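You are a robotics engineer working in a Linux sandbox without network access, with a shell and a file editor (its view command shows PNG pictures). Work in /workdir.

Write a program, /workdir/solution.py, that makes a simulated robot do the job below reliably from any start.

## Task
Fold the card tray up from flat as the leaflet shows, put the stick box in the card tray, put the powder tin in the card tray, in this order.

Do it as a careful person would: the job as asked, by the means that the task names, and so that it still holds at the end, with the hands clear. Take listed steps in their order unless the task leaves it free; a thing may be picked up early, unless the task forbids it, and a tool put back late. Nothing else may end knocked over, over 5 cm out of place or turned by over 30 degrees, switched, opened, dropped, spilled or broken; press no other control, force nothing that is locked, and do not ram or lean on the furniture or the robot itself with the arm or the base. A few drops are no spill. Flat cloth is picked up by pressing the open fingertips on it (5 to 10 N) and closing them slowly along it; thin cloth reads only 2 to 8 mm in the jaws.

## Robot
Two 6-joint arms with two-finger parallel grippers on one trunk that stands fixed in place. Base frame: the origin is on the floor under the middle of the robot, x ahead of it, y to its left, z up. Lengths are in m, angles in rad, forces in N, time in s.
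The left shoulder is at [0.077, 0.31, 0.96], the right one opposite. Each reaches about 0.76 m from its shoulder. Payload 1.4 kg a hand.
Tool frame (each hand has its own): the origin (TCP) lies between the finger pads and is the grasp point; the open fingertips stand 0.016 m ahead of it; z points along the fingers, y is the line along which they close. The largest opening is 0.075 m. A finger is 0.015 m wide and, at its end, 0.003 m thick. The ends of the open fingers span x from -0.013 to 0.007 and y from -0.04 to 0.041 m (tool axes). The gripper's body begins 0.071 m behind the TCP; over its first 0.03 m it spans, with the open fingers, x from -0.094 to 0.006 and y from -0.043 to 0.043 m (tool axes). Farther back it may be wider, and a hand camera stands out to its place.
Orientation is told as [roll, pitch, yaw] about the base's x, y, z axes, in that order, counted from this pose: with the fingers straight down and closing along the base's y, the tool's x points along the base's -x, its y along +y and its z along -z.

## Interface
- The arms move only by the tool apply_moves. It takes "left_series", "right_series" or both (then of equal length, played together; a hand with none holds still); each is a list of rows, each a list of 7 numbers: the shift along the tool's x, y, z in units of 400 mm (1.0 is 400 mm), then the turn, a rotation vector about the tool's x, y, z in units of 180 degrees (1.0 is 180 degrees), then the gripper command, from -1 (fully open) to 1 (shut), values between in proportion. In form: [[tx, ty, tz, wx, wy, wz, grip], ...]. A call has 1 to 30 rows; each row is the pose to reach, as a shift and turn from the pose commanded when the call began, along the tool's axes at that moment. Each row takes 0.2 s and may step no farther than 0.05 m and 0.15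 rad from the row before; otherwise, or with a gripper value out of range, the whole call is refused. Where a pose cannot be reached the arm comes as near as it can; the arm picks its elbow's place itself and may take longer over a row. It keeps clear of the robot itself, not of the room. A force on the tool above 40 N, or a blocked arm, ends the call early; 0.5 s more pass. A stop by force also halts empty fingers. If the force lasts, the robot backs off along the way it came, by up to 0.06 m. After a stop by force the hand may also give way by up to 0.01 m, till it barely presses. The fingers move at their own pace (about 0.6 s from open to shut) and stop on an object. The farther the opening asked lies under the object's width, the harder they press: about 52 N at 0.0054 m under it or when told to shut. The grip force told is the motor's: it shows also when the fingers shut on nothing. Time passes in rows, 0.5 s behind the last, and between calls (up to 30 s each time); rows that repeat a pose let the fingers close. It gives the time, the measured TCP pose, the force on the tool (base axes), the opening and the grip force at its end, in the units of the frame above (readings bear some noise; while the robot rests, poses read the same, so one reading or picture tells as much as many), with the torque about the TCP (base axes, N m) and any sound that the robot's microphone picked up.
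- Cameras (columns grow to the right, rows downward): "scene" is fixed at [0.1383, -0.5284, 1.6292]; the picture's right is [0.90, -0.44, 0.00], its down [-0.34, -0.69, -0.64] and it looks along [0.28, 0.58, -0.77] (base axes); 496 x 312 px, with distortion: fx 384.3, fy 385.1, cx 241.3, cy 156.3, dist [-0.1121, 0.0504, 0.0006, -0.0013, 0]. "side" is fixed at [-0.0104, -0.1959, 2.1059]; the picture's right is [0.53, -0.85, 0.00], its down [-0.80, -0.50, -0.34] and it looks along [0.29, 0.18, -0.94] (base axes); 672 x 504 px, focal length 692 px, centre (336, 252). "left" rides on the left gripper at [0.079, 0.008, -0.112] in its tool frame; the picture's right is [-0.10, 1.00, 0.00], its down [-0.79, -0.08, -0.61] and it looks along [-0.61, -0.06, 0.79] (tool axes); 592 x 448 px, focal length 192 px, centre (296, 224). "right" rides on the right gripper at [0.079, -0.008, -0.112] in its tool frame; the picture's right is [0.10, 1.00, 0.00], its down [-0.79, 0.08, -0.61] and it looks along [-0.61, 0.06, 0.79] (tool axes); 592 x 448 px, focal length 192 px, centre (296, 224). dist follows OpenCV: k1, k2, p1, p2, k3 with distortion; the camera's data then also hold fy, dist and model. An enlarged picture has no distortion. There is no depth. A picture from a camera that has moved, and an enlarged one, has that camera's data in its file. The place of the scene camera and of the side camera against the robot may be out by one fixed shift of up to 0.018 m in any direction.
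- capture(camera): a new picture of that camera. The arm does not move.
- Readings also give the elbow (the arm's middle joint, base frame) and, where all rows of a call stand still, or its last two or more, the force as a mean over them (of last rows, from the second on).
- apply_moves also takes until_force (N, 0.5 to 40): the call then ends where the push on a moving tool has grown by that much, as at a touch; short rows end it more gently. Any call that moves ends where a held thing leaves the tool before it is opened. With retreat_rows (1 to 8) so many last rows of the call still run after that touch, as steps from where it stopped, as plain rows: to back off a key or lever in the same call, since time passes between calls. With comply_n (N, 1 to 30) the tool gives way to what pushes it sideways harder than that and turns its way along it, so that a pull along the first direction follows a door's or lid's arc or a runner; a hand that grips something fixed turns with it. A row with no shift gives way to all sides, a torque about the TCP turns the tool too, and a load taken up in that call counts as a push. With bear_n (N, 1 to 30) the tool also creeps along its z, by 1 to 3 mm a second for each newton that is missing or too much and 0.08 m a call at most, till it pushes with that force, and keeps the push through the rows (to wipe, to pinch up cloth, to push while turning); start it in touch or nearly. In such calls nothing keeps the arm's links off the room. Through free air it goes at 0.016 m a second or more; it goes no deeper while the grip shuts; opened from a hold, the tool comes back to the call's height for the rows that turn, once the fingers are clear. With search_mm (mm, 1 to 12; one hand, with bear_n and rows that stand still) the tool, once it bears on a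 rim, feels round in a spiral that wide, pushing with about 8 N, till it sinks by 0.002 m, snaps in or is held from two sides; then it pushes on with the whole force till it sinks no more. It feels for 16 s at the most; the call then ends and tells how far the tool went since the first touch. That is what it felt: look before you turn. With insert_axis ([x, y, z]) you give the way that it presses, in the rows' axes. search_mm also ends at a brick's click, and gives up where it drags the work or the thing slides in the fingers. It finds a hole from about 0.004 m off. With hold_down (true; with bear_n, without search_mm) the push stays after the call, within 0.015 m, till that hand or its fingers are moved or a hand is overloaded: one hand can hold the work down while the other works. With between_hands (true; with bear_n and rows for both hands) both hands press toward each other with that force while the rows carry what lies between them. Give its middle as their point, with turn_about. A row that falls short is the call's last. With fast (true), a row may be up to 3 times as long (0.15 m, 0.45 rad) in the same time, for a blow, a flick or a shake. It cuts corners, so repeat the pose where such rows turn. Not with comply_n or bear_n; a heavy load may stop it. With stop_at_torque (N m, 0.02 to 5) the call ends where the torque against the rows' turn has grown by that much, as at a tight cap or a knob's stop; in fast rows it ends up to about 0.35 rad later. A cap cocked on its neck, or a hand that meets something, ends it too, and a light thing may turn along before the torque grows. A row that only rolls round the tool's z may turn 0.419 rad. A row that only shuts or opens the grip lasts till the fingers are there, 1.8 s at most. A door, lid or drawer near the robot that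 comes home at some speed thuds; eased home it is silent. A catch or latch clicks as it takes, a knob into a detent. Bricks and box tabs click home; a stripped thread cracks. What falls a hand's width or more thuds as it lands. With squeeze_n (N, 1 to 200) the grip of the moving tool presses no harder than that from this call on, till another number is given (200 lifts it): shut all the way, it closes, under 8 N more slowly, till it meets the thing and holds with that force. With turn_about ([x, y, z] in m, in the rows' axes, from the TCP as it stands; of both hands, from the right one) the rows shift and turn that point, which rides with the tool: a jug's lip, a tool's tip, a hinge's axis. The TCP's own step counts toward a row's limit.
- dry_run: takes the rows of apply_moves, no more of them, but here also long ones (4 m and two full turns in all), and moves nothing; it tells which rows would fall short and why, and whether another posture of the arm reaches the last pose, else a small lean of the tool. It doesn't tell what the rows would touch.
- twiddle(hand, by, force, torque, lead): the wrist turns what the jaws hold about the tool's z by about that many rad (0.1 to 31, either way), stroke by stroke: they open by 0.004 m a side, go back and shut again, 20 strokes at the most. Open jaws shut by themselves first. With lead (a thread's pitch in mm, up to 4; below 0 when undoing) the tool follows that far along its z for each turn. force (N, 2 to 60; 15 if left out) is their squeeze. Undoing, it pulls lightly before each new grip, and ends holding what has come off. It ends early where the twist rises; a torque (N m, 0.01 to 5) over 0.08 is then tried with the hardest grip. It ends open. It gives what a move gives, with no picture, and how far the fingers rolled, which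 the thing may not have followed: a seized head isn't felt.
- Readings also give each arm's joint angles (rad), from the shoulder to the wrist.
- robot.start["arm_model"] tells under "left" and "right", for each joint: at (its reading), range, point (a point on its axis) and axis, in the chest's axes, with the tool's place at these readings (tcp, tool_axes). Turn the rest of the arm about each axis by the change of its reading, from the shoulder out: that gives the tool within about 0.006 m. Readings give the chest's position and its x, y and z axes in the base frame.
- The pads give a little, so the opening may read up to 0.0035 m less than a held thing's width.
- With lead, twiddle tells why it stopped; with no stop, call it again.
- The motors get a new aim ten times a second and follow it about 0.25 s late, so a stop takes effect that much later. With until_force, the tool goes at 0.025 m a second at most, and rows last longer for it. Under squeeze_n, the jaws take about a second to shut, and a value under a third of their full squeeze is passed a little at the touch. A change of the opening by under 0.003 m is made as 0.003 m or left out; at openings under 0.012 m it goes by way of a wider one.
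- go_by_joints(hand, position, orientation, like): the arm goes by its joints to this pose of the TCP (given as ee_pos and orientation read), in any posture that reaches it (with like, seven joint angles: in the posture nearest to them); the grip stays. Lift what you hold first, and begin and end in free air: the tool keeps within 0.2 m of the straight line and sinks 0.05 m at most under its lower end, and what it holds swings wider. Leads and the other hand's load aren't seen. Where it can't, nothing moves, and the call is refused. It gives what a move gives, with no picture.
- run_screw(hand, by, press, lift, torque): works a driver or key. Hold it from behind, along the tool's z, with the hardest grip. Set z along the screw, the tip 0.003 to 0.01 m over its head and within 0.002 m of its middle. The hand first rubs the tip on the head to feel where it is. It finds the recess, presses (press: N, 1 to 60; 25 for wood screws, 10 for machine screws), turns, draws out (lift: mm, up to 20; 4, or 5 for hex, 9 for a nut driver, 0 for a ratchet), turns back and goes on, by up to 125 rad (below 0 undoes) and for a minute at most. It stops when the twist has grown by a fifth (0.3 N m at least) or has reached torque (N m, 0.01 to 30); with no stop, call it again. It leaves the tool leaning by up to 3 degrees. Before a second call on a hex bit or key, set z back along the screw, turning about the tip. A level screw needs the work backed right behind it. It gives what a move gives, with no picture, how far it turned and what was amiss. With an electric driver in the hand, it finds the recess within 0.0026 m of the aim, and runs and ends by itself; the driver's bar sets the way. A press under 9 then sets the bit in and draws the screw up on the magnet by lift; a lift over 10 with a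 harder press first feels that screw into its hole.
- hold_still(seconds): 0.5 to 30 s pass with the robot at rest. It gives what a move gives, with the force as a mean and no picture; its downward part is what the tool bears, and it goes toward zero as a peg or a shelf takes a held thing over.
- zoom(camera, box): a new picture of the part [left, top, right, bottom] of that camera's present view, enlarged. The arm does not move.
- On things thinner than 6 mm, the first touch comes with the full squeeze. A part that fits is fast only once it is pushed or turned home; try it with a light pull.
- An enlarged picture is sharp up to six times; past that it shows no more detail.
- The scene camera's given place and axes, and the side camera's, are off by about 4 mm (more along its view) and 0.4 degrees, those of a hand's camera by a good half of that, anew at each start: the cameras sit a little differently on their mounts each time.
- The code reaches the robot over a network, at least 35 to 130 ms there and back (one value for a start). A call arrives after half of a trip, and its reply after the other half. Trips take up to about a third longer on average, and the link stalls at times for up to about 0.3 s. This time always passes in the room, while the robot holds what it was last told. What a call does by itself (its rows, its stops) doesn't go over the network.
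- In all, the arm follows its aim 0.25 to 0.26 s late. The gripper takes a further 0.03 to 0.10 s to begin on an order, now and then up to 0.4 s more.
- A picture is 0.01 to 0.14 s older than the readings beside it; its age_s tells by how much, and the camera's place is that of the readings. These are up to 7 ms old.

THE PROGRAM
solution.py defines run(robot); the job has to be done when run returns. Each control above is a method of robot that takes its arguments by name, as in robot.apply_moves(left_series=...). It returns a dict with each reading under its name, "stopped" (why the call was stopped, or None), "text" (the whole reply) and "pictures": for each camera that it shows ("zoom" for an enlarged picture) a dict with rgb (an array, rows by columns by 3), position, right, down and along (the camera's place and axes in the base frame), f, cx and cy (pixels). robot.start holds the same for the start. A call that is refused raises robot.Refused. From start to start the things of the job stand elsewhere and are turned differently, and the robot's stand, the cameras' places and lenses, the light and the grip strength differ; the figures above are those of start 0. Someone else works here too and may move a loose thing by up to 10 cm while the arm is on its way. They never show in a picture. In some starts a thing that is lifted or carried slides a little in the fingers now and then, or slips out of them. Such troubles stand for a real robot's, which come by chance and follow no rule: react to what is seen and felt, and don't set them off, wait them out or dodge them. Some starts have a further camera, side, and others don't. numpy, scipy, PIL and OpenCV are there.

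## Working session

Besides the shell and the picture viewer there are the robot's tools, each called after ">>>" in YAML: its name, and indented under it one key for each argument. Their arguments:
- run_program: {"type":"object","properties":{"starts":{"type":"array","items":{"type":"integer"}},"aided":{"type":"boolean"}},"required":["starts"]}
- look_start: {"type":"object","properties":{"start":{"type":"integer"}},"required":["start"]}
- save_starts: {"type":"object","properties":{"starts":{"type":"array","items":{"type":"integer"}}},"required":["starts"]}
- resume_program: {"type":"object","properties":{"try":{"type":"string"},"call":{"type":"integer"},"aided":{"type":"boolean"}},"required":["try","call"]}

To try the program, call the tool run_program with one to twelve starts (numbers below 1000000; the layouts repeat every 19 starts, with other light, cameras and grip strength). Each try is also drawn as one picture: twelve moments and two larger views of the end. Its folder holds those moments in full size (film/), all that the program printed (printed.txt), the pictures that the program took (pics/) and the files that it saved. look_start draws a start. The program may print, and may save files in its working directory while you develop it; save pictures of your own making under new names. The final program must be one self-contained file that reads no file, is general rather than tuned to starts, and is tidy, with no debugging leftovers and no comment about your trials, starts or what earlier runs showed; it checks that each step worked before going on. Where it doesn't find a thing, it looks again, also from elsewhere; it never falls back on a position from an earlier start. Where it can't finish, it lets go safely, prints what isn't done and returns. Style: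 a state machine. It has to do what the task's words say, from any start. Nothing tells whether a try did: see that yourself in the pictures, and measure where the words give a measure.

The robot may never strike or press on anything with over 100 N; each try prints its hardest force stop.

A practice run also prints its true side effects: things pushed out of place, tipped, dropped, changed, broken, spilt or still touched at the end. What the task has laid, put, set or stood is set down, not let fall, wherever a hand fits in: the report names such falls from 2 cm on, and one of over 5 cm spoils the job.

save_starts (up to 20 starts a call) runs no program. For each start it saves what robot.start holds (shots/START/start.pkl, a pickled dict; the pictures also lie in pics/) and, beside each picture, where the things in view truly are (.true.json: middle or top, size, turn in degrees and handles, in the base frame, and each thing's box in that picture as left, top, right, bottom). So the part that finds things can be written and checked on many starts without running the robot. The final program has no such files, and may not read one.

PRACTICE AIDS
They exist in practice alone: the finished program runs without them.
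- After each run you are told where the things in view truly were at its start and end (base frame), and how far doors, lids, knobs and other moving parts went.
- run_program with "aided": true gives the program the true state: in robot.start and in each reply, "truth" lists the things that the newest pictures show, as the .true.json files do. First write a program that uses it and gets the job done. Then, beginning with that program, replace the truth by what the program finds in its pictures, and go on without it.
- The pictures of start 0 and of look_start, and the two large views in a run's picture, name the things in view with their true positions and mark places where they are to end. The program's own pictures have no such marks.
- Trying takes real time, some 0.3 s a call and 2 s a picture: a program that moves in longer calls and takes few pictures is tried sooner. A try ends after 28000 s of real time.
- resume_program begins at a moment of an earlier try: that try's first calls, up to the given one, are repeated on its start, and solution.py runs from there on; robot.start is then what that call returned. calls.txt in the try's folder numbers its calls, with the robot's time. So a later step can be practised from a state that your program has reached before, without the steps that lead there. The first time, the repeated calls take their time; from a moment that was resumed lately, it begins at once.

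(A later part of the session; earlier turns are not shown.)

```bash
cd /workdir && cat src/d_sight.py
```

```text
# ---------------------------------------------------------------------------------- pictures

def sample(image, pixels):
    """The image's two channels at these pixels; NaN outside it."""
    count = pixels.size // 2
    grid = np.resize(np.clip(pixels, -1e4, 1e4).astype(np.float32), (count // 1024 + 1, 1024, 2))
    found = cv2.remap(image, grid, None, cv2.INTER_LINEAR, borderValue=(np.nan,) * 4)
    return found.reshape(-1, 2)[:count].reshape(pixels.shape)


class View:
    """A picture from a hand's camera, as logarithms of brightness and warmth; NaN where an arm is."""

    def __init__(self, picture, tip, mount=0 * Z, covers=()):
        self.rgb, self.tip = picture['rgb'], tip
        self.focal, self.centre = picture['f'], vec(picture['cx'], picture['cy']) - 0.5
        axes = np.stack([picture[axis] for axis in ('right', 'down', 'along')], 1)
        self.read = Frame(picture['position'] + mount, Rotation.from_matrix(axes).as_matrix())
        red, green, blue = cv2.split(cv2.GaussianBlur(self.rgb.astype(np.float32), (0, 0), 0.6) + 12)
        self.tones = cv2.merge([np.log((red + green + blue) / 3 + 40), np.log((0.7 * red + 0.3 * green) / blue)])
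        mask = np.zeros(red.shape, np.uint8)
        for points in covers:
            points = points[(points - self.read.pos) @ self.read.rot[:, 2] > 0.02]
            if len(points) > 2:
                cv2.fillConvexPoly(mask, cv2.convexHull(self.pixels(self.read, points).astype(np.int32)), 1)
        self.tones[mask > 0] = np.nan

    def camera(self, error, frame=BASE):
        """Where the camera truly is, in that frame."""
        spin = turn(np.radians(error[3:]))
        pos = self.tip + error[:3] / 1000 + spin @ (self.read.pos - self.tip)
        return Frame((pos - frame.pos) @ frame.rot, frame.rot.T @ spin @ self.read.rot)

    def pixels(self, camera, points):
        local = (points - camera.pos) @ camera.rot
        return local[..., :2] / np.maximum(local[..., 2:], 1e-4) * self.focal + self.centre

    def at(self, camera, points):
        return sample(self.tones, self.pixels(camera, points))


# ---------------------------------------------------------------------------------- finding outlines

# Points on an outline (mm), the way out at each, and a judge of the tones inside less those outside.
# Where the outline faces the camera, it lies `drop` mm lower.
Pattern = namedtuple('Pattern', 'points outward judge drop', defaults=(0,))


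def any_step(difference):
    size = np.hypot(difference[..., 0], difference[..., 1])
    return size / (size + 0.12)


def step_of(brighter, warmer):
    return lambda difference: np.clip(difference @ (brighter, warmer), -1, 1)


def lines(judge, count, *sides):
    return Pattern(np.vstack([np.linspace(start, end, count) for start, end, _ in sides]),
                   np.repeat([outward for _, _, outward in sides], count, 0), judge)


def dark_box(difference):
    """Both long sides have to be darker and bluer than the ground; either end may bear a bright band."""
    marks = step_of(-1, -2)(difference)
    return np.hstack([np.minimum(marks[:, :8], marks[:, 8:16])] * 2 + [abs(marks[:, 16:]) / 2])


def on_tin(angle, height):
    return 22 * swung(U, V, angle) + height * Z


BOX, TIN, LEAFLET = 'stick box', 'powder tin', 'leaflet'
SIZES = {BOX: vec(105, 36, 22), TIN: vec(44, 44, 44)}
LEAFLET_SIZE, LEAFLET_UP = vec(420, 6, 328), swung(Z, V, 35)
BOX_TOP = lines(dark_box, 4, *[((u, sv * 18, 22), (u + 33, sv * 18, 22), sv * V) for sv in (-1, 1) for u in (-38, 5)],
                *[((su * 52.5, -14, 22), (su * 52.5, 14, 22), su * U) for su in (-1, 1)])._replace(drop=22)
# Short pieces of the edges of the tin's lid, foot and sides, as seen from along u.
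TIN_EDGES = vec(*[(on_tin(angle - 1, z), on_tin(angle + 1, z)) for z, half in ((44, 175), (0, 70)) for angle in range(-half, half + 1, 10)],
                *[(on_tin(angle, z - 0.4), on_tin(angle, z + 0.4)) for angle in (-85, 85) for z in range(4, 41, 6)])
FOOTPRINTS = {BOX: BOX_TOP.points * (1, 1, 0), TIN: vec(*(on_tin(angle, 0) for angle in range(0, 360, 15)))}
OPEN_FINGERS = lines(any_step, 8, *[(vec(*start) * (1, side, 1), vec(*end) * (1, side, 1), V) for side in (-1, 1) for start, end in (
    ((5, 40.5, 14), (5, 44.4, -8)), ((2.8, 37.4, 16), (-12, 38.5, 16)), ((-14, 38.6, 13), (-26, 38.4, -4)))])
LEAFLET_FOOT = lines(step_of(7, -4), 10, (-200 * U, -10 * U, -V), (10 * U, 200 * U, -V),
                     *[(su * 210 * U + 10 * LEAFLET_UP, su * 210 * U + 120 * LEAFLET_UP, su * U) for su in (-1, 1)])
CONVINCING = {BOX: 0.15, TIN: 0.35}
WITHIN_REACH = vec(0.46, 0, 0.74)
TABLE_RIM = lines(step_of(0, -5), 40, (-300 * U, 300 * U, V))


def grid(middle, step, *spans):
    return middle + np.stack(np.meshgrid(*(np.arange(-span, span + step / 2, step) for span in spans)), -1).reshape(-1, 3)


def search(sights, pattern, places, yaws, width):
    """For each yaw the score and frame of the place where the pattern fits best; the best of them first."""
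    found = []
    for yaw in yaws:
        points, outward = places[:, None] + pattern.points @ yawed(yaw).T / 1000, pattern.outward @ yawed(yaw).T / 1000
        marks = []
        for view, camera in sights:
            facing = ((camera.pos - points) * outward).sum(-1) > 0
            rim = points - (pattern.drop * facing)[..., None] * Z / 1000
            inside, outside = (view.pixels(camera, rim + way * outward) for way in (-width, width))
            blur = 0.7 * unit(outside - inside)
            marks.append(pattern.judge(sample(view.tones, inside - blur) - sample(view.tones, outside + blur)))
        marks = np.hstack(marks)
        scores = np.nansum(marks, 1) / (np.isfinite(marks).sum(1) + len(pattern.points) / 2)
        found.append((scores.max(), Frame(places[scores.argmax()], yawed(yaw))))
    return sorted(found, key=lambda entry: -entry[0])


def find_mount(view, tool):
    """How far, in tool axes, the camera sits from its given place, judged by the open fingers."""
    shift = 0 * Z
    for step in (0.001, 0.0002):
        shifts = grid(shift, step, *[8 * step] * 3)
        shift = search([(view, view.camera(NO_ERROR, tool))], OPEN_FINGERS, shifts, [0], 0.25)[0][1].pos
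    return -shift


def find_box(sight, places):
    score, foot = search([sight], BOX_TOP, places, range(0, 180, 15), 4)[0]
    for step, length, turns in ((2, 0.07, range(-12, 13, 3)), (1, 0.008, range(-4, 5))):
        places = foot.pos + grid(0 * Z, step / 1000, length, 0.007 * step, 0) @ foot.rot.T
        score, foot = search([sight], BOX_TOP, places, heading(foot.rot[:, 0]) + vec(*turns), step + 0.5)[0]
    return score, foot


def find_tin(sight, places):
    """The tin is shiny, so only the directions of its edges count; doubled angles make them lose their sign."""
    view, camera = sight
    slope = (cv2.Sobel(view.tones, -1, 1, 0) + 1j * cv2.Sobel(view.tones, -1, 0, 1)) * (1, 2) / 8
    doubled = (slope ** 2).sum(-1)
    grain = cv2.merge([doubled.real, doubled.imag]) / ((abs(slope) ** 2).sum(-1, keepdims=True) + 1e-4)

    def rate(image, spots, power):
        toward = unit((camera.pos - spots) * (1, 1, 0))
        axes = np.stack([toward, np.cross(Z, toward), Z + 0 * toward], 1) / 1000
        start, end = (view.pixels(camera, spots[:, None] + TIN_EDGES[:, k] @ axes) for k in (0, 1))
        marks = -(sample(image, (start + end) / 2) @ (1, -1j) * (unit(end - start) @ (1, 1j)) ** 2).real
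        return np.nansum(marks ** power, 1) / np.maximum(np.isfinite(marks).sum(1), 0.8 * len(TIN_EDGES))

    likely = places[np.argsort(-rate(cv2.GaussianBlur(grain, (0, 0), 1), places, 1))[:60]]
    places = (likely[:, None] + grid(0 * Z, 0.001, 0.003, 0.003, 0)).reshape(-1, 3)
    scores = rate(grain, places, 3)
    return scores.max(), Frame(places[scores.argmax()], np.eye(3))


def find_thing(sight, name, places):
    """How well the box or the tin was seen, which counts for less from afar, and its block."""
    score, foot = (find_box if name == BOX else find_tin)(sight, places)
    return score - math.dist(sight[1].pos, foot.pos) / 3, Block(foot.pos + SIZES[name] * Z / 2000, foot.rot, SIZES[name] / 2000)


def find_leaflet(sights, tray):
    """The leaflet leans behind the blank."""
    places = grid(tray.pos + 0.25 * U, 0.012, 0.2, 0.3, 0)
    score, foot = search(sights, LEAFLET_FOOT, places, range(-144, -35, 3), 9)[0]
    return score, Block(foot.pos + foot.rot @ LEAFLET_UP * LEAFLET_SIZE[2] / 2000,
                        foot.rot @ np.stack([U, np.cross(LEAFLET_UP, U), LEAFLET_UP], 1), LEAFLET_SIZE / 2000)


def find_rims(sights, tray):
    """Those of the table's front and side edges that are in sight, as frames whose v points off the table."""
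    def rim(yaw):
        return search(sights, TABLE_RIM, tray.pos + np.outer(np.arange(0.08, 0.7, 0.005), yawed(yaw) @ V), [yaw], 6)[0]

    tables = [[rim(yaw + side) for side in (0, 90, 180)] for yaw in range(-50, 51)]
    return [frame for score, frame in max(tables, key=lambda table: sum(score for score, _ in table)) if score > 0.15]


# ---------------------------------------------------------------------------------- following the tray

# Short pieces of the tray's edges. Each is a band between two `rims`, which are one line at a crease.
Edges = namedtuple('Edges', 'rims along outward panel fluted')
Match = namedtuple('Match', 'seen rims pixels normal offsets strength worth')
PIECE = 0.009
NAMES = list(panels(dict.fromkeys(HINGES, 0)))
CUT_SIDES = {'wall': (1,), 'ear': (1, 2, 3, 4, 5), 'outer': (0, 2), 'inner': (0, 1, 2)}


def tray_edges(folds):
    rows = []

    def add(start, end, across, outward, tabs=False, fluted=False):
        count = round(math.dist(start, end) / PIECE)
        middles = start + np.outer((np.arange(count) + 0.5) / count, end - start)
        middles += tabs * 0.0032 * np.outer(abs(abs(middles[:, 1]) - 0.035) < 0.013, outward)
        rows.append(np.hstack([middles + across, middles - across,
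                               np.tile([*(end - start) / count, *outward, NAMES.index(name), fluted], (count, 1))]))

    for name, (corners, axes) in panels(folds).items():
        ahead, hinge, normal = axes.T
        for side in CUT_SIDES.get(name[0], ()):
            start, end = corners[side], corners[(side + 1) % len(corners)]
            step, tabs = unit(end - start) @ axes, (name[0], side) == ('inner', 1)
            add(start, end, normal * CARD / 2000, hinge * step[0] - ahead * step[1], tabs, side < 3 and not tabs)
        if name in folds:
            half = min(folds[name], 120) / 2
            for depth in (1 / math.cos(math.radians(half)), -1):
                shift = swung(normal, ahead, half) * depth * CARD / 2000
                add(corners[0] + shift, corners[1 if name[0] == 'ear' else 3] + shift, 0 * Z, 0 * Z)
        else:
            for su, sv in itertools.product((-1, 1), repeat=2):
                add(vec(su * 102.3, sv * 21.3, CARD) / 1000, vec(su * 102.3, sv * 49.2, CARD) / 1000, 0.0023 * U, Z)
    rows = np.vstack(rows)
    return Edges(rows[:, :6].reshape(-1, 2, 3), rows[:, 6:9], rows[:, 9:12], rows[:, 12].astype(int), rows[:, 13] > 0)


def behind_card(points, eye, sheets, reach):
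    """Which rays from the eye meet one of the sheets before `reach` times the way to the points."""
    hidden, rays = np.zeros(len(points), bool), points - eye
    for corners, axes in sheets:
        share = (corners[0] - eye) @ axes[:, 2] / (rays @ axes[:, 2] + 1e-12)
        hits, outline = (eye + rays * share[:, None]) @ axes[:, :2], corners @ axes[:, :2]
        outward = (np.roll(outline, -1, 0) - outline) @ [[0, 1], [-1, 0]]
        hidden |= (share > 0) & (share < reach) & (hits @ outward.T < (outline * outward).sum(1)).all(1)
    return hidden


def edges_from(eye, folds):
    """The tray's edges from there: the rims that show, a way across, which are in sight and which are outline."""
    edges, sheets = tray_edges(folds), panels(folds).values()
    rays = edges.rims.mean(1) - eye
    nearer = np.linalg.norm(edges.rims - eye, axis=2).argmin(1)
    rims = np.stack([nearer, np.where((edges.outward * rays).sum(1) < 0, 1 - nearer, nearer)], 1)
    edges = edges._replace(rims=np.take_along_axis(edges.rims, rims[..., None], 1))
    points, across = edges.rims.mean(1) - 0.001 * unit(rays), unit(np.cross(edges.along, rays))
    bent = np.array([folds.get(name, 0) > 25 for name in NAMES])[edges.panel]
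    shown = (edges.outward.any(1) | bent) & ~behind_card(points, eye, sheets, 1)
    before, beyond = (behind_card(points + way * across, eye, sheets, 9) for way in (-0.005, 0.005))
    return edges, rims, across * np.where(beyond, -1, 1)[:, None], shown, before != beyond


def match_edges(view, camera, folds, reach):
    """For each piece in sight, how much the picture looks like it at offsets of up to `reach` pixels."""
    edges, rims, across, shown, outline = edges_from(camera.pos, folds)
    seen = np.flatnonzero(shown & np.isfinite(view.at(camera, edges.rims.mean(1))[:, 0]))
    ends, along = edges.rims[seen], edges.along[seen]
    line = view.pixels(camera, ends.mean(1)[:, None] + along[:, None] * np.linspace(-0.4, 0.4, 5)[:, None])
    pixels, normal = line[:, 2], unit((across[seen] @ camera.rot)[:, :2])
    half = np.minimum(abs(((view.pixels(camera, ends[:, 0]) - pixels) * normal).sum(1)), 5)
    offsets = np.arange(-reach - 9, reach + 9.1, 0.5)
    patch = sample(view.tones, line[:, :, None] + offsets[:, None] * normal[:, None, None])
    profile, flutes = patch.mean(1), patch[:, :, 18:-18, 0].var(1)
    if not len(seen):
        raise Trouble('the tray is out of sight')

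    def at(shift):
        columns = np.arange(18, len(offsets) - 18) + 2 * shift[:, None]
        return sample(profile, np.stack(np.broadcast_arrays(columns, np.arange(len(seen))[:, None]), -1))

    strength = sum(any_step((at(rim + 0.8) - at(rim - 0.8)) * (1, 1.5)) for rim in (-half, half)) / 2
    cooler = (at(-half - 2.5) - at(half + 2.5))[..., 1] / 0.25
    strength *= np.where(outline[seen, None], np.clip(0.4 + cooler, 0.1, 1), np.clip(1.6 - abs(cooler), 0.3, 1))
    strength = np.maximum(strength, ((half > 1.5) & edges.fluted[seen])[:, None] * flutes / (flutes + 0.02))
    # Pieces that fall on one another in the picture share their say.
    apart, run = pixels - pixels[:, None], (line[:, 4] - line[:, 0]) / 0.8
    overlap = (np.maximum(1 - abs(apply(apart, run)) / (run ** 2).sum(1)[:, None], 0)
               * np.exp(-(apply(apart, normal) / (2.5 + half + half[:, None])) ** 2) * (normal @ normal.T) ** 4)
    worth = np.minimum(np.linalg.norm(run, axis=1) / 8, 1.5) / overlap.sum(1)
    return Match(seen, rims[seen], pixels, normal, offsets[18:-18], np.nan_to_num(strength), worth)


class Fit:
    """Fits the arms' faults (36), the tray's place (4) and its folds to a view, given their covariance.

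    `link` takes these unknowns to what the view depends on: the hand's error (6), the place and the folds.
    """

    def __init__(self, view, error, link, tray, folds, doubt):
        self.view, self.error, self.link, self.tray, self.folds, self.doubt = view, error, link, tray, folds, doubt
        self.change = np.zeros(len(doubt))

    def state(self, more=0):
        change = self.link @ self.change + more
        return (self.error + change[:6], Frame(self.tray.pos + change[6:9] / 1000, yawed(change[9]) @ self.tray.rot),
                {hinge: self.folds[hinge] + step for hinge, step in zip(HINGES, change[10:])})

    def match(self, reach, angles=()):
        error, tray, folds = self.state()
        return match_edges(self.view, self.view.camera(error, tray), folds | dict(angles), reach)

    def rate(self, reach, angles=()):
        match = self.match(reach, angles)
        return (np.minimum(match.strength.max(1), 0.6) - 0.27) @ match.worth

    def slopes(self, match):
        """Pixels that each piece moves sideways for a unit of each unknown."""
        columns, rims = [], tray_edges(self.state()[2]).rims
        for index, nudge in enumerate(np.eye(len(self.link)) / 100):
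            error, tray, folds = self.state(nudge)
            moved = tray_edges(folds).rims if index >= 10 else rims
            pixels = self.view.pixels(self.view.camera(error, tray), moved[match.seen[:, None], match.rims].mean(1))
            columns.append(100 * ((pixels - match.pixels) * match.normal).sum(1))
        return np.stack(columns, 1) @ self.link

    def refine(self, reaches=(28, 12, 5)):
        """Each round starts from several guesses, draws each to the nearest edges and keeps the best."""
        prior, spread = np.linalg.inv(self.doubt), np.linalg.cholesky(self.doubt).T
        for reach in reaches:
            match = self.match(reach)
            slopes = self.slopes(match)
            peaks = match.strength * (match.strength >= cv2.dilate(match.strength, np.ones((1, 7))))
            order = np.argsort(-peaks)[:, :reach // 3 + 2]
            offsets, peaks = match.offsets[order], np.minimum(np.take_along_axis(peaks, order, 1), 0.6)
            steps = np.random.default_rng(0).normal(size=(2 * reach, len(prior))) @ spread * reach / 28
            steps[0] = 0
            for blur in np.geomspace(reach / 3, max(reach / 12, 0.8), 12):
                weights = peaks ** 4 * np.exp(-((offsets - (steps @ slopes.T)[..., None]) / blur) ** 2 / 2)
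                weights *= match.worth[:, None] / (weights.sum(2, keepdims=True) + 0.015)
                information = slopes.T * weights.sum(2)[:, None] @ slopes / (2 + blur ** 2) + prior
                pull = (weights * offsets).sum(2) @ slopes / (2 + blur ** 2) - self.change @ prior
                steps = np.linalg.solve(information, pull[..., None])[..., 0]
            changes = self.change + steps
            best = np.argmax(weights.sum((1, 2)) - (changes @ prior * changes).sum(1) / 4)
            self.change = changes[best]
        match = self.match(1)
        self.doubt_left = np.linalg.inv((information[best] + information[best].T) / 2)
        edges = tray_edges(self.state()[2])
        self.found, self.panel, self.points = match.strength.max(1) > 0.33, edges.panel[match.seen], edges.rims[match.seen, 0]
        self.score = self.rate(1)
        return self

    def scan(self, hinges, trials, margin):
        """Tries other angles for these hinges. Those far from the present ones have to win by the margin."""
        trials = [dict(zip(hinges, np.ravel(angles))) for angles in trials]
        free = np.r_[np.zeros(40), [hinge in hinges for hinge in HINGES]]
        doubt, rivals = self.doubt + np.diag(64 * free), [(self.score, self)]
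        scores = vec(*(self.rate(4, angles) for angles in trials)) - self.rate(4)
        for index in np.argsort(-scores)[:min(3, sum(scores > 0))]:
            rival = Fit(self.view, self.error, self.link, self.tray, self.folds | trials[index], doubt)
            rival.change = self.change * (1 - free)
            folds = rival.refine((10, 5)).state()[2]
            leap = sum(abs(folds[hinge] - self.folds[hinge]) for hinge in hinges)
            rivals.append((rival.score - np.interp(leap, (10, 40), (0.4, margin)), rival))
        return max(rivals, key=lambda entry: entry[0])[1]

    def share_found(self, world):
        """The share of the pieces in sight that were found; against the wooden floor they need not show."""
        error, tray, _ = self.state()
        eye = self.view.camera(error, tray).pos
        ground = eye + (self.points - eye) * eye[2] / (eye - self.points)[:, 2:]
        return self.found.sum() / max(1, sum(self.found | (world.on_table(tray.pos + ground @ tray.rot.T) > 0)))

    def pieces(self, names):
        return np.isin(self.panel, [NAMES.index(name) for name in names])

    def lost(self, names):
        """Whether these panels are in sight but not where they are thought to be."""
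        found = self.found[self.pieces(names)]
        return len(found) > 5 and found.mean() < 0.55


def likely_places(view, error, tray, folds, span, turns):
    """Places round the tray's last one where its outline parts warm card from cool table."""
    edges, _, across, shown, outline = edges_from(view.camera(error, tray).pos, folds)
    pieces = np.flatnonzero(shown & outline)[::2]
    pattern = Pattern(1000 * edges.rims[pieces].mean(1), across[pieces], step_of(0, 5))
    yaws = heading(tray.rot[:, 0]) + np.arange(-turns, turns + 1, 4)
    return [place for _, place in search([(view, view.camera(error))], pattern, grid(tray.pos, 0.01, span, span, 0), yaws, 8)[:3]]


class Eyes:
    """Keeps the world, and each hand's error against its readings, up to date from the hands' cameras."""

    PASSING = vec(2, 2, 2, 0.6, 0.6, 0.5)
    FAULTS = np.r_[PASSING, 8, 8, 8, 1, 1, 1, 0.7, 0.7, 0.7, 2, 2, 2]
    CREEP = vec(0.7, 0.7, 0.1, 0.3, *[2] * len(HINGES))
    ADRIFT = vec(15, 15, 0, 5, *[4] * len(HINGES))
    MARGINS = {'wall': 2.5, 'ear': 1.2, 'outer': 2.5}
    TRIALS = {'wall': range(0, 112, 3), 'ear': range(-15, 112, 3),
              'outer': [(outer, bend / 2, bend / 2) for outer in range(0, 91, 5) for bend in range(0, 181, 10)]}

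    def __init__(self, arms, world):
        self.arms, self.world = arms, world
        self.mount, self.unseen, self.seen_folds = {}, set(), dict(world.folds)
        self.doubt = np.diag(np.r_[self.FAULTS, self.FAULTS, 30, 30, 10, 8, np.zeros(len(HINGES))] ** 2)

    def error(self, hand, pose=None):
        """How far the fingertips lie off their reading, at that pose or where they are."""
        return fault_slopes(hand, *(pose or self.arms.pose(hand))[:2]) @ self.world.faults

    def view(self, hand):
        arms = self.arms
        picture, tool = arms.call('capture', camera=hand)['pictures'][hand], Frame(*arms.pose(hand))
        tip = tool.pos + tool.rot @ TIP / 1000
        if hand not in self.mount:
            self.mount[hand] = find_mount(View(picture, tip), tool)
        own, other = (arm_covers(each, joints(each, *arms.pose(each)), arms.opening(each), margin)
                      for each, margin in ((hand, 0.006), (OTHER[hand], 0.008)))
        return View(picture, tip, tool.rot @ self.mount[hand], own[:4] + other)

    def expect(self, folds=(), slide=4):
        """Notes what a stroke should have done, and that it may have slid the tray by so many mm."""
        self.world.folds.update(folds)
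        self.unseen.update(folds)
        self.doubt += np.diag(np.r_[np.zeros(36), slide, slide, 0, slide / 3, [7 * (hinge in folds) for hinge in HINGES]] ** 2)

    def look(self, hand, thoroughly=False):
        """Finds the tray anew; a thorough look also finds folds that are far off. Gives the view and its camera."""
        world, view = self.world, self.view(hand)
        passing = np.arange(6) + 18 * HANDS.index(hand)
        world.faults[passing] = self.doubt[passing] = self.doubt[:, passing] = 0
        self.doubt[passing, passing] = self.PASSING ** 2
        error, link = self.error(hand), block_diag(fault_slopes(hand, *self.arms.pose(hand)), np.eye(len(self.CREEP)))
        stiff = vec(1, 1, 1, 1, *(0.1 if hinge in world.fast_folds() else 1 for hinge in HINGES))

        def fits(places, folds, spread):
            doubt = self.doubt + np.diag(np.r_[np.zeros(36), spread * stiff] ** 2)
            return [Fit(view, error, link, place, folds, doubt).refine() for place in places]

        if world.tray is None:
            places = likely_places(view, error, Frame(WITHIN_REACH, yawed(-90)), world.folds, 0.28, 48)
            rivals = fits(places, world.folds, self.CREEP)
        else:
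            fit, *rivals = fits([world.tray], world.folds, self.CREEP) + fits([world.tray], world.folds, self.ADRIFT)
            if fit.found.mean() < 0.75 or self.doubt[36, 36] > 200:
                for folds in [world.folds] + [self.seen_folds] * (self.seen_folds != world.folds):
                    rivals += fits(likely_places(view, error, world.tray, folds, 0.13, 32), folds, self.ADRIFT)
            rivals = [fit] + [rival for rival in rivals if rival.score > fit.score + 3]
        fit = max(rivals, key=lambda rival: rival.score)
        for part in PARTS if thoroughly else ():
            fit = self.find_fold(fit, part)
        if fit.share_found(world) < 0.5:
            raise Trouble(f'the {hand} camera does not find the tray')
        _, world.tray, world.folds = fit.state()
        world.folds.update(world.fast_folds())
        self.seen_folds = dict(world.folds)
        world.faults, self.doubt = world.faults + fit.change[:36], fit.doubt_left
        return view, view.camera(self.error(hand))

    def find_fold(self, fit, part):
        kind, angle = part[0][0], fit.folds[part[0]]
        if part[0] in self.unseen:
            fit = fit.scan(part, self.TRIALS[kind], self.MARGINS[kind])
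        elif fit.lost(part) and angle > 15:
            fit = fit.scan(part, self.TRIALS[kind], 2 * self.MARGINS[kind])
        elif kind == 'wall' and angle > 50:
            fit = fit.scan(part, angle + np.arange(-12, 13, 3), 1)
        if fit.found[fit.pieces(part)].sum() > 6:
            self.unseen -= set(part)
        return fit

    def locate(self, name, sights, span):
        """Finds the box or the tin within `span` of where it was, or of the tray. Tells whether it did.

        A find counts for more where the thing was expected, and where other views find it too.
        """
        world, found = self.world, []
        middle = world.things.get(name, world.tray).pos * (1, 1, 0) + world.tray.pos * Z
        for reach, weight in [(span, 0.8)] + [(0.02, 1.0)] * (name in world.things):
            places = grid(middle, 0.008 if name == BOX else 0.004, reach, reach, 0)
            free = (world.on_table(places) > -0.02) & (world.before_leaflet(places) > 0) & (abs(places[:, 0] - 0.52) < 0.34)
            if name == TIN:
                free &= block_gap(places, world.things[BOX]) > 0.015
            found += [(*find_thing(sight, name, places[free]), weight) for sight in sights if free.any()]
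        score, block = max(((score * (weight + 0.2 * min(sum(math.dist(block.pos, other.pos) < 0.02 for _, other, _ in found), 3)), block)
                            for score, block, weight in found), key=lambda entry: entry[0], default=(0, None))
        if score > CONVINCING[name]:
            world.things[name] = block
        return score > CONVINCING[name]
```

```bash
cd /workdir && cat src/e_job.py; cat src/y_truth.py
```

```text
# ---------------------------------------------------------------------------------- the hands

CRAMPED = -12


class Hands:
    """Carries out plans: one hand pins or holds the tray while the other makes a stroke."""

    def __init__(self, arms, world, eyes):
        self.arms, self.world, self.eyes = arms, world, eyes
        self.holder = self.hold = None
        self.begun = []

    def goal(self, hand, way):
        return goal_of(self.world.tray, way, self.eyes.error(hand, goal_of(self.world.tray, way)))

    def move(self, hand, ways):
        arms, rows = self.arms, []
        for number, way in enumerate(ways, 1):
            rows += arms.line(rows[-1] if rows else arms.goal[hand], self.goal(hand, way), way.pace)
            if way.wait or number == len(ways):
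                arms.play(hand, rows)
                rows = []
            if way.wait:
                arms.call('hold_still', seconds=way.wait)

    @staticmethod
    def parking(hand):
        return Goal(vec(0.28, -0.34 * END[hand], 0.94), stance(-30 * END[hand]), 0)

    def lookouts(self, hand):
        """Poses from which the hand's camera overlooks the table; the last one lies beside the tray."""
        side = vec(1, -END[hand], 1)
        yield Goal(side * (0.27, 0.17, 1.0), DOWN, OPEN)
        yield Goal(side * (0.35, 0.2, 1.0), stance(0, -12 * U), 0)
        yield Goal(side * (0.37, 0.36, 1.0), stance(0, -12 * U), 0)
        yield Goal(self.world.tray.pos * (0.7, 1, 1) + side * (0.12, 0.28, 0.21), stance(0, -20 * U), 0)

    def room(self, hand, q, opening):
        """How freely, in mm, an arm would stand at these joint angles, with the other one where it is."""
        other, balls = self.arms.goal[OTHER[hand]], arm_balls(hand, q, opening)
        standing = arm_balls(OTHER[hand], joints(OTHER[hand], other.pos, other.rot), other.opening)
        return np.min([self.world.clearance(balls, self.world.obstacles()), own_room(q, balls), 1000 * arm_gap(balls, standing)], 0)

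    def travel(self, hand, goal):
        """Through free air, by the joints: straight there if that is clear, else higher or by the parking place.

        The fingers keep their opening as long as a wall could be between them.
        """
        start, park, routes = self.arms.goal[hand], self.parking(hand), []
        raised = [g._replace(pos=g.pos + 0.04 * Z) for g in (start, goal)]
        for via in ([], raised, [park], [raised[0], park, raised[1]]):
            knots = [within_range(joints(hand, g.pos, g.rot)) for g in (start, *via, goal)]
            q = np.vstack([np.linspace(a, b, math.ceil(np.linalg.norm(b - a) / 0.07) + 2)[1:]
                           for a, b in zip(knots, knots[1:])])
            room = self.room(hand, q, goal.opening)
            routes.append((room.min(), q))
            if room.min() >= min(room[0], room[-1], ROOMY) - 2:
                break
        q = max(routes, key=lambda route: route[0])[1]
        among_walls = min(self.world.tray.pos[2] + 0.085, goal.pos[2] - 0.005)
        self.arms.play(hand, [Goal(pos, rot, (start if pos[2] < among_walls else goal).opening) for pos, rot in zip(*limbs(hand, q)[2:])])
        self.arms.anchor(hand)

    def park(self, hand):
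        self.arms.squeeze[hand] = FIRM
        if math.dist(self.arms.goal[hand].pos, self.parking(hand).pos) > 0.001:
            self.travel(hand, self.parking(hand))

    def height(self, hand):
        return 1000 * (self.arms.goal[hand].pos - self.world.tray.pos)[2] + self.eyes.error(hand)[2]

    def let_go(self, hand, aside=0 * Z):
        """Eases off, sets down and releases what it holds, rises clear of the walls and parks."""
        arms = self.arms
        if hand == self.holder:
            self.holder = self.hold = None
        arms.nudge(hand)
        if arms.holds(hand) and arms.opening(hand) > 18:
            with contextlib.suppress(Trouble):
                arms.nudge(hand, Z * min(0, 20 - self.height(hand)), pace=4)
        if arms.holds(hand):
            arms.nudge(hand, aside, min(OPEN, arms.opening(hand) + 48 + 2 * np.linalg.norm(aside)), 4)
            arms.call('hold_still', seconds=0.5)
        with contextlib.suppress(Trouble):
            arms.nudge(hand, Z * max(0, 105 - self.height(hand)))
        self.park(hand)

    def unpin(self):
        if self.holder:
            self.let_go(self.holder)
            self.eyes.expect()

    def pin(self, hand, way):
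        if hand != self.holder or not same_hold(way, self.hold):
            self.unpin()
            self.park(OTHER[hand])
            gripping = way.at[2] > 20
            light = way._replace(force=0 * Z, opening=50 if gripping else way.opening, pace=12)
            self.hover(hand, light._replace(at=way.at * vec(1, 1, 0) + 85 * Z))
            if gripping:
                self.move(hand, [light, light._replace(opening=0, wait=0.5)])
                if not self.arms.holds(hand):
                    raise Trouble('the fingers missed the wall')
            else:
                self.move(hand, [light._replace(at=way.at + 12 * Z), light._replace(pace=2)])
                way = way._replace(at=way.at + self.arms.held_up(hand))
            self.eyes.expect()
        self.holder, self.hold = hand, way
        self.move(hand, [way])

    def hover(self, hand, way):
        """Goes to a way in free air, and follows the tray till it is seen to lie as thought."""
        tray = self.world.tray
        for _ in range(4):
            goal = self.goal(hand, way)
            self.travel(hand, goal)
            self.eyes.look(hand)
            if math.dist(tray.pos, self.world.tray.pos) > 0.03:
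                break
            if math.dist(self.goal(hand, way).pos, goal.pos) < 0.008:
                return
        raise Trouble('the tray is not where it was')

    def begin(self, plan):
        """Pins the tray and brings the working hand to its stroke's second way. Gives that hand."""
        self.begun = [way for way in (plan.ways[0], plan.pin) if way]
        if plan.room < CRAMPED:
            raise Trouble('there is no room for the hands')
        if plan.pin:
            self.pin(OTHER[plan.hand], plan.pin)
        else:
            self.unpin()
            self.park(OTHER[plan.hand])
        self.hover(plan.hand, plan.ways[0])
        self.move(plan.hand, plan.ways[:2])
        self.eyes.look(plan.hand)
        return plan.hand

    def work(self, plan):
        self.move(self.begin(plan), plan.ways[2:])

    def inspect(self, hand):
        """Takes a thorough look at the tray from before its end, as near the middle as the other arm allows."""
        def merit(way):
            room = self.room(hand, joints(hand, *self.goal(hand, way)[:2]), 0)
            return min(room, ROOMY) - (abs(way.at[0]) + way.at[1] + way.at[2]) / 20

        ways = [Way(vec(END[hand] * u, v, z), stance(90, -lean * V), 0) for u in (60, 90, 120, 150, 190, 230)
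                for v, lean in ((-55, 18), (0, 12), (50, 4)) for z in (145, 200)]
        self.travel(hand, self.goal(hand, max(ways, key=merit)))
        self.eyes.look(hand, thoroughly=True)
        self.park(hand)

    def check(self, hand, folds):
        """Sees whether a stroke has left these folds."""
        self.eyes.expect(folds)
        self.inspect(hand)


# ---------------------------------------------------------------------------------- the job

class Job:
    """A state machine: each state is a method, and what is seen after it decides on the next."""

    TRIES = 6

    def __init__(self, robot):
        self.arms, self.world = Arms(robot), World()
        self.eyes = Eyes(self.arms, self.world)
        self.hands = Hands(self.arms, self.world, self.eyes)
        self.cleared, self.seated, self.set_down, self.attempt = set(), set(), set(), 0

    def run(self):
        state, visits = self.next_state(), Counter()
        while state and visits[state] < self.TRIES * (4 if state == (self.recover,) else 1):
            self.attempt = visits[state]
            visits[state] += 1
            self.hands.begun = []
            try:
                state[0](*state[1:])
                state = self.next_state()
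            except Trouble as trouble:
                print(f'{state[0].__name__}: {trouble}')
                self.world.failed += self.hands.begun * isinstance(trouble, Blocked)
                state = (self.recover,)
        self.finish()

    def varied(self, *values):
        """A step that has to be done again is done a little differently."""
        return values[self.attempt % len(values)]

    def next_state(self):
        world, folds = self.world, self.world.folds
        if world.bench is None:
            return self.survey,
        if not world.folded():
            for name in world.in_the_way(world.bench):
                if name not in self.cleared:
                    return self.clear_away, name
            (low, _), (high, side) = sorted((folds['wall', sv], sv) for sv in (-1, 1))
            if low < CREASED:
                return (self.fold_wall, side) if CREASED < high < HALF_UP else (self.crease_walls,)
            if high > HALF_UP and apart(world.tray, world.bench) > 40:
                return self.move_tray,
        for sv in (-1, 1):
            if folds['wall', sv] < 74:
                return self.fold_wall, sv
        for su in (1, -1):
            if not world.latched(su):
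                for sv in (-1, 1):
                    if folds['ear', su, sv] < (74 if folds['outer', su] < 30 else 60):
                        return self.fold_ear, su, sv
                return (self.raise_end if folds['outer', su] < 30 else self.roll_end), su
            if su not in self.seated:
                return self.seat_end, su
        if not self.packed(BOX) or not self.packed(TIN) and world.packing_place(TIN).pos[0] > 66:
            return self.pack, BOX
        return None if self.packed(TIN) else (self.pack, TIN)

    def packed(self, name):
        return name in self.set_down and self.world.inside(name)

    def survey(self):
        """Finds the blank, the leaflet, the table's edges and the two things, and chooses where to fold."""
        arms, world, eyes = self.arms, self.world, self.eyes
        sights = []
        for lookouts in zip(*map(self.hands.lookouts, HANDS)):
            for hand, lookout in zip(HANDS, lookouts):
                arms.play(hand, arms.line(arms.goal[hand], lookout, 30))
            sights += [eyes.look(hand) for hand in HANDS]
            if len(sights) > 2:
                world.things[LEAFLET], world.rims = find_leaflet(sights, world.tray)[1], find_rims(sights, world.tray)
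                if all(eyes.locate(name, sights, 0.6) for name in SIZES):
                    return world.choose_bench()
        raise Trouble('the box or the tin is not to be seen')

    def clear_away(self, name):
        self.carry(name, self.world.in_tray(self.world.free_place(name, self.world.bench)[1]))
        self.cleared.add(name)

    def crease_walls(self):
        """Lifts the blank against one pinned wall and lays it down by the other, which creases both."""
        world, hands = self.world, self.hands
        plans = {sv: world.plan(lift_strokes(sv, world.folds, self.varied(6, 4, 8)), WALL_PINS[-sv], [lifted_floor(world.tray, sv)])
                 for sv in (1, -1) if lift_gap(world.tray, sv) > 0.005 - 0.003 * self.attempt}
        sv = max(plans, key=lambda side: plans[side].score, default=None)
        if sv is None or plans[sv].room < 8 - 3 * self.attempt and apart(world.tray, world.lifting_place()) > 15:
            return self.slide_blank()
        hand, ways = plans[sv].hand, plans[sv].ways
        hands.move(hands.begin(plans[sv]), ways[2:4])
        table = self.arms.held_up(hand)
        hands.move(hand, [way._replace(at=way.at + table) for way in ways[4:]])
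        self.eyes.expect({('wall', sv): 0, ('wall', -sv): 0})
        if not self.arms.holds(hand):
            raise Trouble('the edge slipped off the finger')
        hands.unpin()
        grip = ways[-1]._replace(force=0 * Z, wait=0)
        hinge = vec(grip.at[0], -sv * FLOOR_V, 30)
        hands.move(hand, [grip._replace(at=hinge + 2 * FLOOR_V * swung(sv * V, Z, angle)) for angle in (35, 20, 0)])
        self.eyes.expect({('wall', sv): 90, ('wall', -sv): 28}, 15)
        self.drag(hand, sv, 50)

    def slide_blank(self):
        world, place = self.world, self.world.lifting_place()
        plan = world.plan(slide_strokes(world.in_tray(place).pos))
        self.hands.work(plan)
        world.tray = between(world.tray, place, 0.8)
        self.eyes.expect(slide=30)
        self.hands.check(plan.hand, {})

    def move_tray(self):
        plan = self.world.plan(drag_strokes(self.world.folds))
        sv = int(np.sign(plan.ways[-1].at[1]))
        rest = self.world.folds['wall', sv]
        self.hands.work(plan)
        self.eyes.expect({('wall', sv): 90}, 15)
        if not self.arms.holds(plan.hand):
            raise Trouble('the fingers missed the wall')
        self.drag(plan.hand, sv, rest)

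    def drag(self, hand, sv, rest):
        """Slides the tray to the bench by the wall in this hand, which recoils as it springs back to `rest`."""
        arms, world, eyes = self.arms, self.world, self.eyes
        recoil = (90 - rest) / 2.2 * sv * world.bench.rot[:, 1]
        self.hands.inspect(OTHER[hand])
        for _ in range(3):
            start, held, rows = world.tray, arms.goal[hand], []
            bench = world.bench._replace(pos=world.bench.pos * (1, 1, 0) + start.pos * Z + recoil / 1000)
            for share in np.linspace(0, 1, math.ceil(apart(start, bench) / 8) + 1):
                place = between(start, bench, share)
                spin = place.rot @ start.rot.T
                goal = Goal(place.pos + spin @ (held.pos - start.pos), spin @ held.rot, 0)
                q = joints(hand, goal.pos, goal.rot)
                room = own_room(q, arm_balls(hand, q, 0))
                if rows and room < min(rows[0][2] - 1, 12):
                    break
                rows.append((goal, place, room))
            if len(rows) < 4:
                break
            world.tray = rows[-1][1]
            eyes.expect(slide=20)
            arms.play(hand, [goal for goal, _, _ in rows])
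            self.hands.inspect(OTHER[hand])
        self.hands.let_go(hand, recoil)
        self.hands.check(hand, {('wall', sv): rest})

    def fold_wall(self, sv):
        world = self.world
        swept = [block for angle in (90, 115, 145) for block in panel_blocks(world.tray, world.folds | {('wall', sv): angle}).values()]
        plan = world.plan(wall_strokes(sv, world.folds), FLOOR_PINS, swept)
        self.hands.work(plan)
        self.hands.check(plan.hand, {('wall', sv): 85, ('ear', -1, sv): -10, ('ear', 1, sv): -10})

    def fold_ear(self, su, sv):
        angle = self.world.wall_angle()
        strokes = ear_strokes(su, sv, self.world.folds | {('wall', sv): angle}, 148)
        plan = self.world.plan(strokes, wall_grips([sv], angle), held=self.hands.hold)
        self.hands.work(plan)
        self.hands.check(plan.hand, {('ear', su, sv): 86})

    def raise_end(self, su):
        """The holding hand tips the tray a little, so that a finger gets under the flat end flap."""
        hands = self.hands
        plan = self.world.plan(raise_strokes(su), wall_grips((-1, 1), self.world.wall_angle()), held=hands.hold)
        hand = hands.begin(plan)
        level, tip, pivot = plan.pin._replace(force=0 * Z, pace=6), turn(-su * V * math.radians(4)), -su * FLOOR_U * U
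        hands.move(OTHER[hand], [level, level._replace(at=pivot + tip @ (level.at - pivot) + 12 * Z, stance=tip @ level.stance)])
        hands.move(hand, plan.ways[2:3])
        hands.move(OTHER[hand], [level, plan.pin])
        hands.move(hand, plan.ways[3:])
        hands.check(hand, dict(zip(FLAPS[su], (50, 17, 2))))

    def roll_end(self, su):
        """After the pinch, the fingers slide down the double wall in a light grip, which sinks the tabs."""
        hands = self.hands
        plan = self.world.plan(roll_strokes(su, self.world.folds), wall_grips((-1, 1), 90), held=hands.hold)
        hand, pinch, clicks = plan.hand, plan.ways[-1]._replace(wait=0.5), self.arms.clicks
        self.seated.discard(su)
        hands.work(plan)
        self.arms.squeeze[hand] = GENTLE
        hands.move(hand, [pinch, pinch._replace(force=-10 * Z), pinch._replace(force=-15 * Z)])
        hands.let_go(hand)
        hands.check(hand, dict(zip(FLAPS[su], (90, 82, 97) if self.arms.clicks > clicks else (52, 55, 60))))

    def seat_end(self, su):
        plan = self.world.plan(seat_strokes(su))
        self.hands.work(plan)
        self.hands.check(plan.hand, {})
        self.seated.add(su)

    def pack(self, name):
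        self.set_down.discard(name)
        self.carry(name, self.world.packing_place(name))
        self.set_down.add(name)

    def carry(self, name, end):
        """Picks a thing up, sets it down and looks for it there. If it slips out, it is taken to lie under the hand."""
        arms, world, hands = self.arms, self.world, self.hands
        plan = self.approach(name, end)
        hand, thing = plan.hand, world.things[name]
        arms.squeeze[hand] = GENTLE
        hands.move(hand, plan.ways[:3])
        if arms.opening(hand) < 15:
            raise Trouble(f'the fingers missed the {name}')
        try:
            hands.move(hand, plan.ways[3:4])
            hands.travel(hand, hands.goal(hand, plan.ways[4]))
            if world.folded():
                self.eyes.look(hand)
            hands.move(hand, plan.ways[4:])
        finally:
            world.things[name] = thing._replace(pos=arms.pose(hand)[0] * (1, 1, 0) + thing.pos * Z)
        self.seek(name, hand)
        hands.park(hand)

    def approach(self, name, end):
        """Follows a thing till it is seen to lie under the open hand. Gives the plan for carrying it."""
        world, hands, reached = self.world, self.hands, None
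        hands.unpin()
        for _ in range(5):
            plan = world.plan(carry_strokes(name, world.in_tray(world.things[name]), end), touched=[name])
            if plan.room < CRAMPED:
                raise Trouble(f'the {name} is out of reach')
            above = hands.goal(plan.hand, plan.ways[0])
            if reached and reached[0] == plan.hand and math.dist(above.pos, reached[1]) < 0.012:
                return plan
            hands.park(OTHER[plan.hand])
            hands.travel(plan.hand, above)
            self.seek(name, plan.hand)
            reached = plan.hand, above.pos
        raise Trouble(f'the {name} does not stay in one place')

    def seek(self, name, hand):
        """Looks for a thing from where this hand is, then with both hands from the lookouts."""
        view = self.eyes.view(hand)
        if self.eyes.locate(name, [(view, view.camera(self.eyes.error(hand)))], 0.13):
            return
        sights = []
        for lookouts in zip(*map(self.hands.lookouts, HANDS)):
            for each, lookout in zip(HANDS, lookouts):
                self.hands.travel(each, lookout._replace(opening=0))
            sights += [self.eyes.look(each) for each in HANDS]
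            if self.eyes.locate(name, sights, 0.5):
                return
        raise Trouble(f'the {name} is not to be seen')

    def recover(self):
        """Frees both hands, the working one first, and looks at the tray afresh."""
        if self.world.bench is not None:
            for hand in sorted(HANDS, key=lambda each: each == self.hands.holder):
                self.hands.let_go(hand)
            fast = self.world.fast_folds()
            self.eyes.expect({hinge: angle for hinge, angle in self.world.folds.items() if not fast.get(hinge)}, 15)
            for hand in HANDS:
                self.hands.inspect(hand)

    def finish(self):
        for hand in HANDS * (self.world.bench is not None):
            with contextlib.suppress(Trouble):
                self.hands.let_go(hand)
        undone = [f'the {name} is not in the tray' for name in SIZES if not self.packed(name)]
        undone = ['the tray is not folded'] * (not self.world.folded()) + undone
        print('Not done: ' + '; '.join(undone) if undone else 'Done.')


def run(robot):
    Job(robot).run()


# ---- dev only: logging against the truth, resume
import re, pickle, os, json, glob, copy, time, traceback
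np.set_printoptions(precision=3, suppress=True, linewidth=160)
OLD={}
exec(open('/workdir/dev/lib0.py').read()+open('/workdir/dev/vis0.py').read(),OLD)
STATE=None; STOP_AFTER=None; SLOW=(); MAX_TROUBLE=4
I=lambda v:np.round(v).astype(int)
def say(*a): open('out.txt','a').write(re.sub(r' +',' ',' '.join(str(x) for x in a).replace('array','').replace('np.float64','')).replace('[ ','[')+'\n')
def plain(x):
    if isinstance(x,tuple) and hasattr(x,'_fields'): return ('NT',type(x).__name__,[plain(v) for v in x])
    if isinstance(x,dict): return {k:plain(v) for k,v in x.items()}
    if isinstance(x,(list,tuple)): return type(x)(plain(v) for v in x)
    return copy.copy(x)
def rich(x):
    if isinstance(x,tuple) and len(x)==3 and isinstance(x[0],str) and x[0]=='NT': return globals()[x[1]](*[rich(v) for v in x[2]])
    if isinstance(x,dict): return {k:rich(v) for k,v in x.items()}
    if isinstance(x,(list,tuple)): return type(x)(rich(v) for v in x)
    return copy.copy(x)
def parts(j): return dict(job=j,arms=j.arms,world=j.world,eyes=j.eyes,hands=j.hands)
def snap(j): return plain({n:{k:v for k,v in vars(o).items() if k not in('robot','reading','arms','world','eyes','hands')} for n,o in parts(j).items()})
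def restore(j,st):
    for n,o in parts(j).items(): vars(o).update(rich(st[n]))
def true_folds(T):
    a={}; fl=-1 if T['card tray']['yaw']>0 else 1
    for n,t in T.items():
        if 'now' not in t or not n.startswith('card tray'): continue
        w=n.split()[2:]; su=fl*(1 if 'right' in w else -1); sv=fl*(1 if 'back' in w else -1)
        a[('ear',su,sv) if 'ear' in w else ('outer',su) if 'outer' in w else ('inner',su) if 'inner' in w else ('top',su) if 'top' in w else ('wall',sv)]=t['now']
    return a
def fold_text(a):
    d=lambda *k:'%d'%round(a[k]) if k in a else '?'
    return ('W %s %s'%(d('wall',-1),d('wall',1))+''.join(' %s e %s %s o %s %s %s'%('LR'[su>0],d('ear',su,-1),d('ear',su,1),d('outer',su),d('top',su),d('inner',su)) for su in (-1,1))).replace(' o 0 0 0','').replace(' L e 0 0 R',' R').replace(' R e 0 0','')
class Spy:
    def __init__(s,robot): s.r=robot; s.start=robot.start; s.Refused=robot.Refused; s.n=0; s.log=[]; s.T=OLD['truth'](robot.start); s.marks={}; s.looks=[]; s.state=''; s.bad=0
    def __getattr__(s,name):
        def f(**k):
            s.n+=1; r=getattr(s.r,name)(**k); s.T.update(OLD['truth'](r)); q={a:b for a,b in r.items() if a!='truth'}
            if r.get('pictures'): q['pictures']={c:{a:b for a,b in p.items() if a!='rgb'} for c,p in r['pictures'].items()}
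            s.log.append(dict(n=s.n,name=name,r=q,T=dict(s.T),state=s.state,goal=plain(J.arms.goal)))
            if r.get('heard'): say(' ',s.n,'HEARD',r['heard'])
            for key in r:
                if 'reach' in key or 'clear' in key: say(' ',s.n,key,str(r[key])[-90:])
            return r
        return f
class Enough(Exception): pass
def wrap(cls,name):
    def deco(f):
        old=getattr(cls,name); g=lambda s,*a,**k:f(old,s,*a,**k); g.__name__=name; setattr(cls,name,g)
    return deco
def belief_error(lim=7):
    T=SPY.T
    if not T or J.world.tray is None or FAKE: return ''
    c,R=OLD['tray_truth'](T); t=J.world.tray; d=I((t.pos-c)@R*1000); yaw=math.degrees(rotvec(R.T@t.rot)[2]); tf=true_folds(T); F=dict(J.world.folds)
    for a in (tf,F):
        for su in (-1,1):
            if ('top',su) in a: a['top',su]+=a.pop(('inner',su),0)
    tf={k:v for k,v in tf.items() if k in F}
    bad=[f"{k[0][0]}{''.join('-+'[x>0] for x in k[1:])}={F[k]:.0f}/{tf[k]:.0f}" for k in tf if abs(F[k]-tf[k])>(lim if k[0] in('wall','outer') else 2*lim)]
    off=d-vars(SPY).get('d0',d); SPY.d0=d-off*.85
    if abs(off).max()>8: bad.append(f'tray{I(off)}')
    for n in SIZES:
        if n in J.world.things and n in T and math.dist(J.world.things[n].pos[:2]-t.pos[:2]+c[:2],T[n]['centre'][:2])>.02 and lim<7 and SPY.state[:4] in('surv','pack','clea'): bad.append(f"{n}{I(1000*(J.world.things[n].pos-t.pos+c-T[n]['centre']))}")
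    return 'ERR '+' '.join(bad) if bad else ''
def status():
    T=SPY.T
    if not T or FAKE: t=J.world.tray; return fold_text(J.world.folds)+f' @{I(t.pos[:2]*1000)} {heading(t.rot[:,1]):.0f}' if t else ''
    c,R=OLD['tray_truth'](T); return fold_text(true_folds(T))+f" @{I(c[:2]*1000)} {heading(R[:,1]):.0f}"+(f" tilt {T['card tray']['tilt']}" if T['card tray']['tilt']>1 else '')
def instrument():
    for name in 'survey clear_away slide_blank crease_walls move_tray fold_wall fold_ear raise_end roll_end seat_end pack recover'.split():
        @wrap(Job,name)
        def _(old,s,*a):
            SPY.marks[SPY.n]=snap(s); SPY.state=old.__name__+''.join(' '+str(x) for x in a); n=SPY.n; SPY.plan=''
            try: old(s,*a)
            except Trouble as t:
                say(n,SPY.state,SPY.plan,'TROUBLE',SPY.n,t,'|',status()); SPY.bad+=1
                if SPY.bad>=MAX_TROUBLE: raise Enough()
                raise
            say(n,SPY.state,SPY.plan,'|',status(),belief_error(6))
            if STOP_AFTER and SPY.state.startswith(STOP_AFTER): raise Enough()
    @wrap(Hands,'begin')
    def _(old,s,p):
        st=lambda w:f"{I(w.at[:2])}{round(heading(-w.stance[:,0]))}{I(np.degrees(-w.stance[:2,2]))}"
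        SPY.plan=f"room {p.room:.0f} {p.hand[0]} {st(p.ways[1])}"+(f" pin {st(p.pin)}" if p.pin else ''); return old(s,p)
    @wrap(Eyes,'look')
    def _(old,s,h,**k):
        SPY.looks.append((SPY.n+1,h,snap(J)|k)); r=old(s,h,**k); e=belief_error(12); key=re.sub(r'[-\d ]','',e)
        if e and key!=vars(SPY).get('lasterr'): say('   ',SPY.n,h[0],e)
        SPY.lasterr=key; return r
    @wrap(Hands,'move')
    def _(old,s,h,ways,**o):
        if not(SLOW and SPY.state.startswith(SLOW) and len(ways)>3): return old(s,h,ways,**o)
        for w in ways:
            old(s,h,[w],**o); p,R=s.arms.pose(h); er=s.eyes.error(h); dp,E=er[:3]/1000,turn(np.radians(er[3:])); c,Rt=s.world.tray
            say('  ',SPY.n,h[0],I(w.at),I(Rt.T@((p+dp-c)*1000+R@TIP+E@R@(w.point-TIP))-w.at),'F',I(Rt.T@s.arms.reading[h+'_force']),'w%.0f'%s.arms.opening(h),status())
def main(j): j.run()
def run(robot):
    global SPY,J,FAKE
    FAKE=type(robot).__name__=='Fake'; SPY=Spy(robot); J=Job(SPY); t=time.time(); c=time.process_time()
    if STATE:
        L=pickle.load(open(glob.glob(f'/workdir/runs/{STATE[0]}/log.pkl')[0],'rb')); restore(J,L['marks'][STATE[1]]); SPY.n=STATE[1]; SPY.T=[e for e in L['log'] if e['n']==STATE[1]][0]['T']|SPY.T
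    if not hasattr(Job,'done_'): instrument(); Job.done_=1
    try: main(J)
    except Enough: pass
    except Exception: say(traceback.format_exc()[-900:])
    finally:
        SPY.marks[SPY.n]=snap(J); say('END',SPY.n,'sim %.0f real %.0f cpu %.0f'%(J.arms.reading['time_s'],time.time()-t,time.process_time()-c))
        if not FAKE: pickle.dump(dict(log=SPY.log,marks=SPY.marks,looks=SPY.looks),open('log.pkl','wb'))
```

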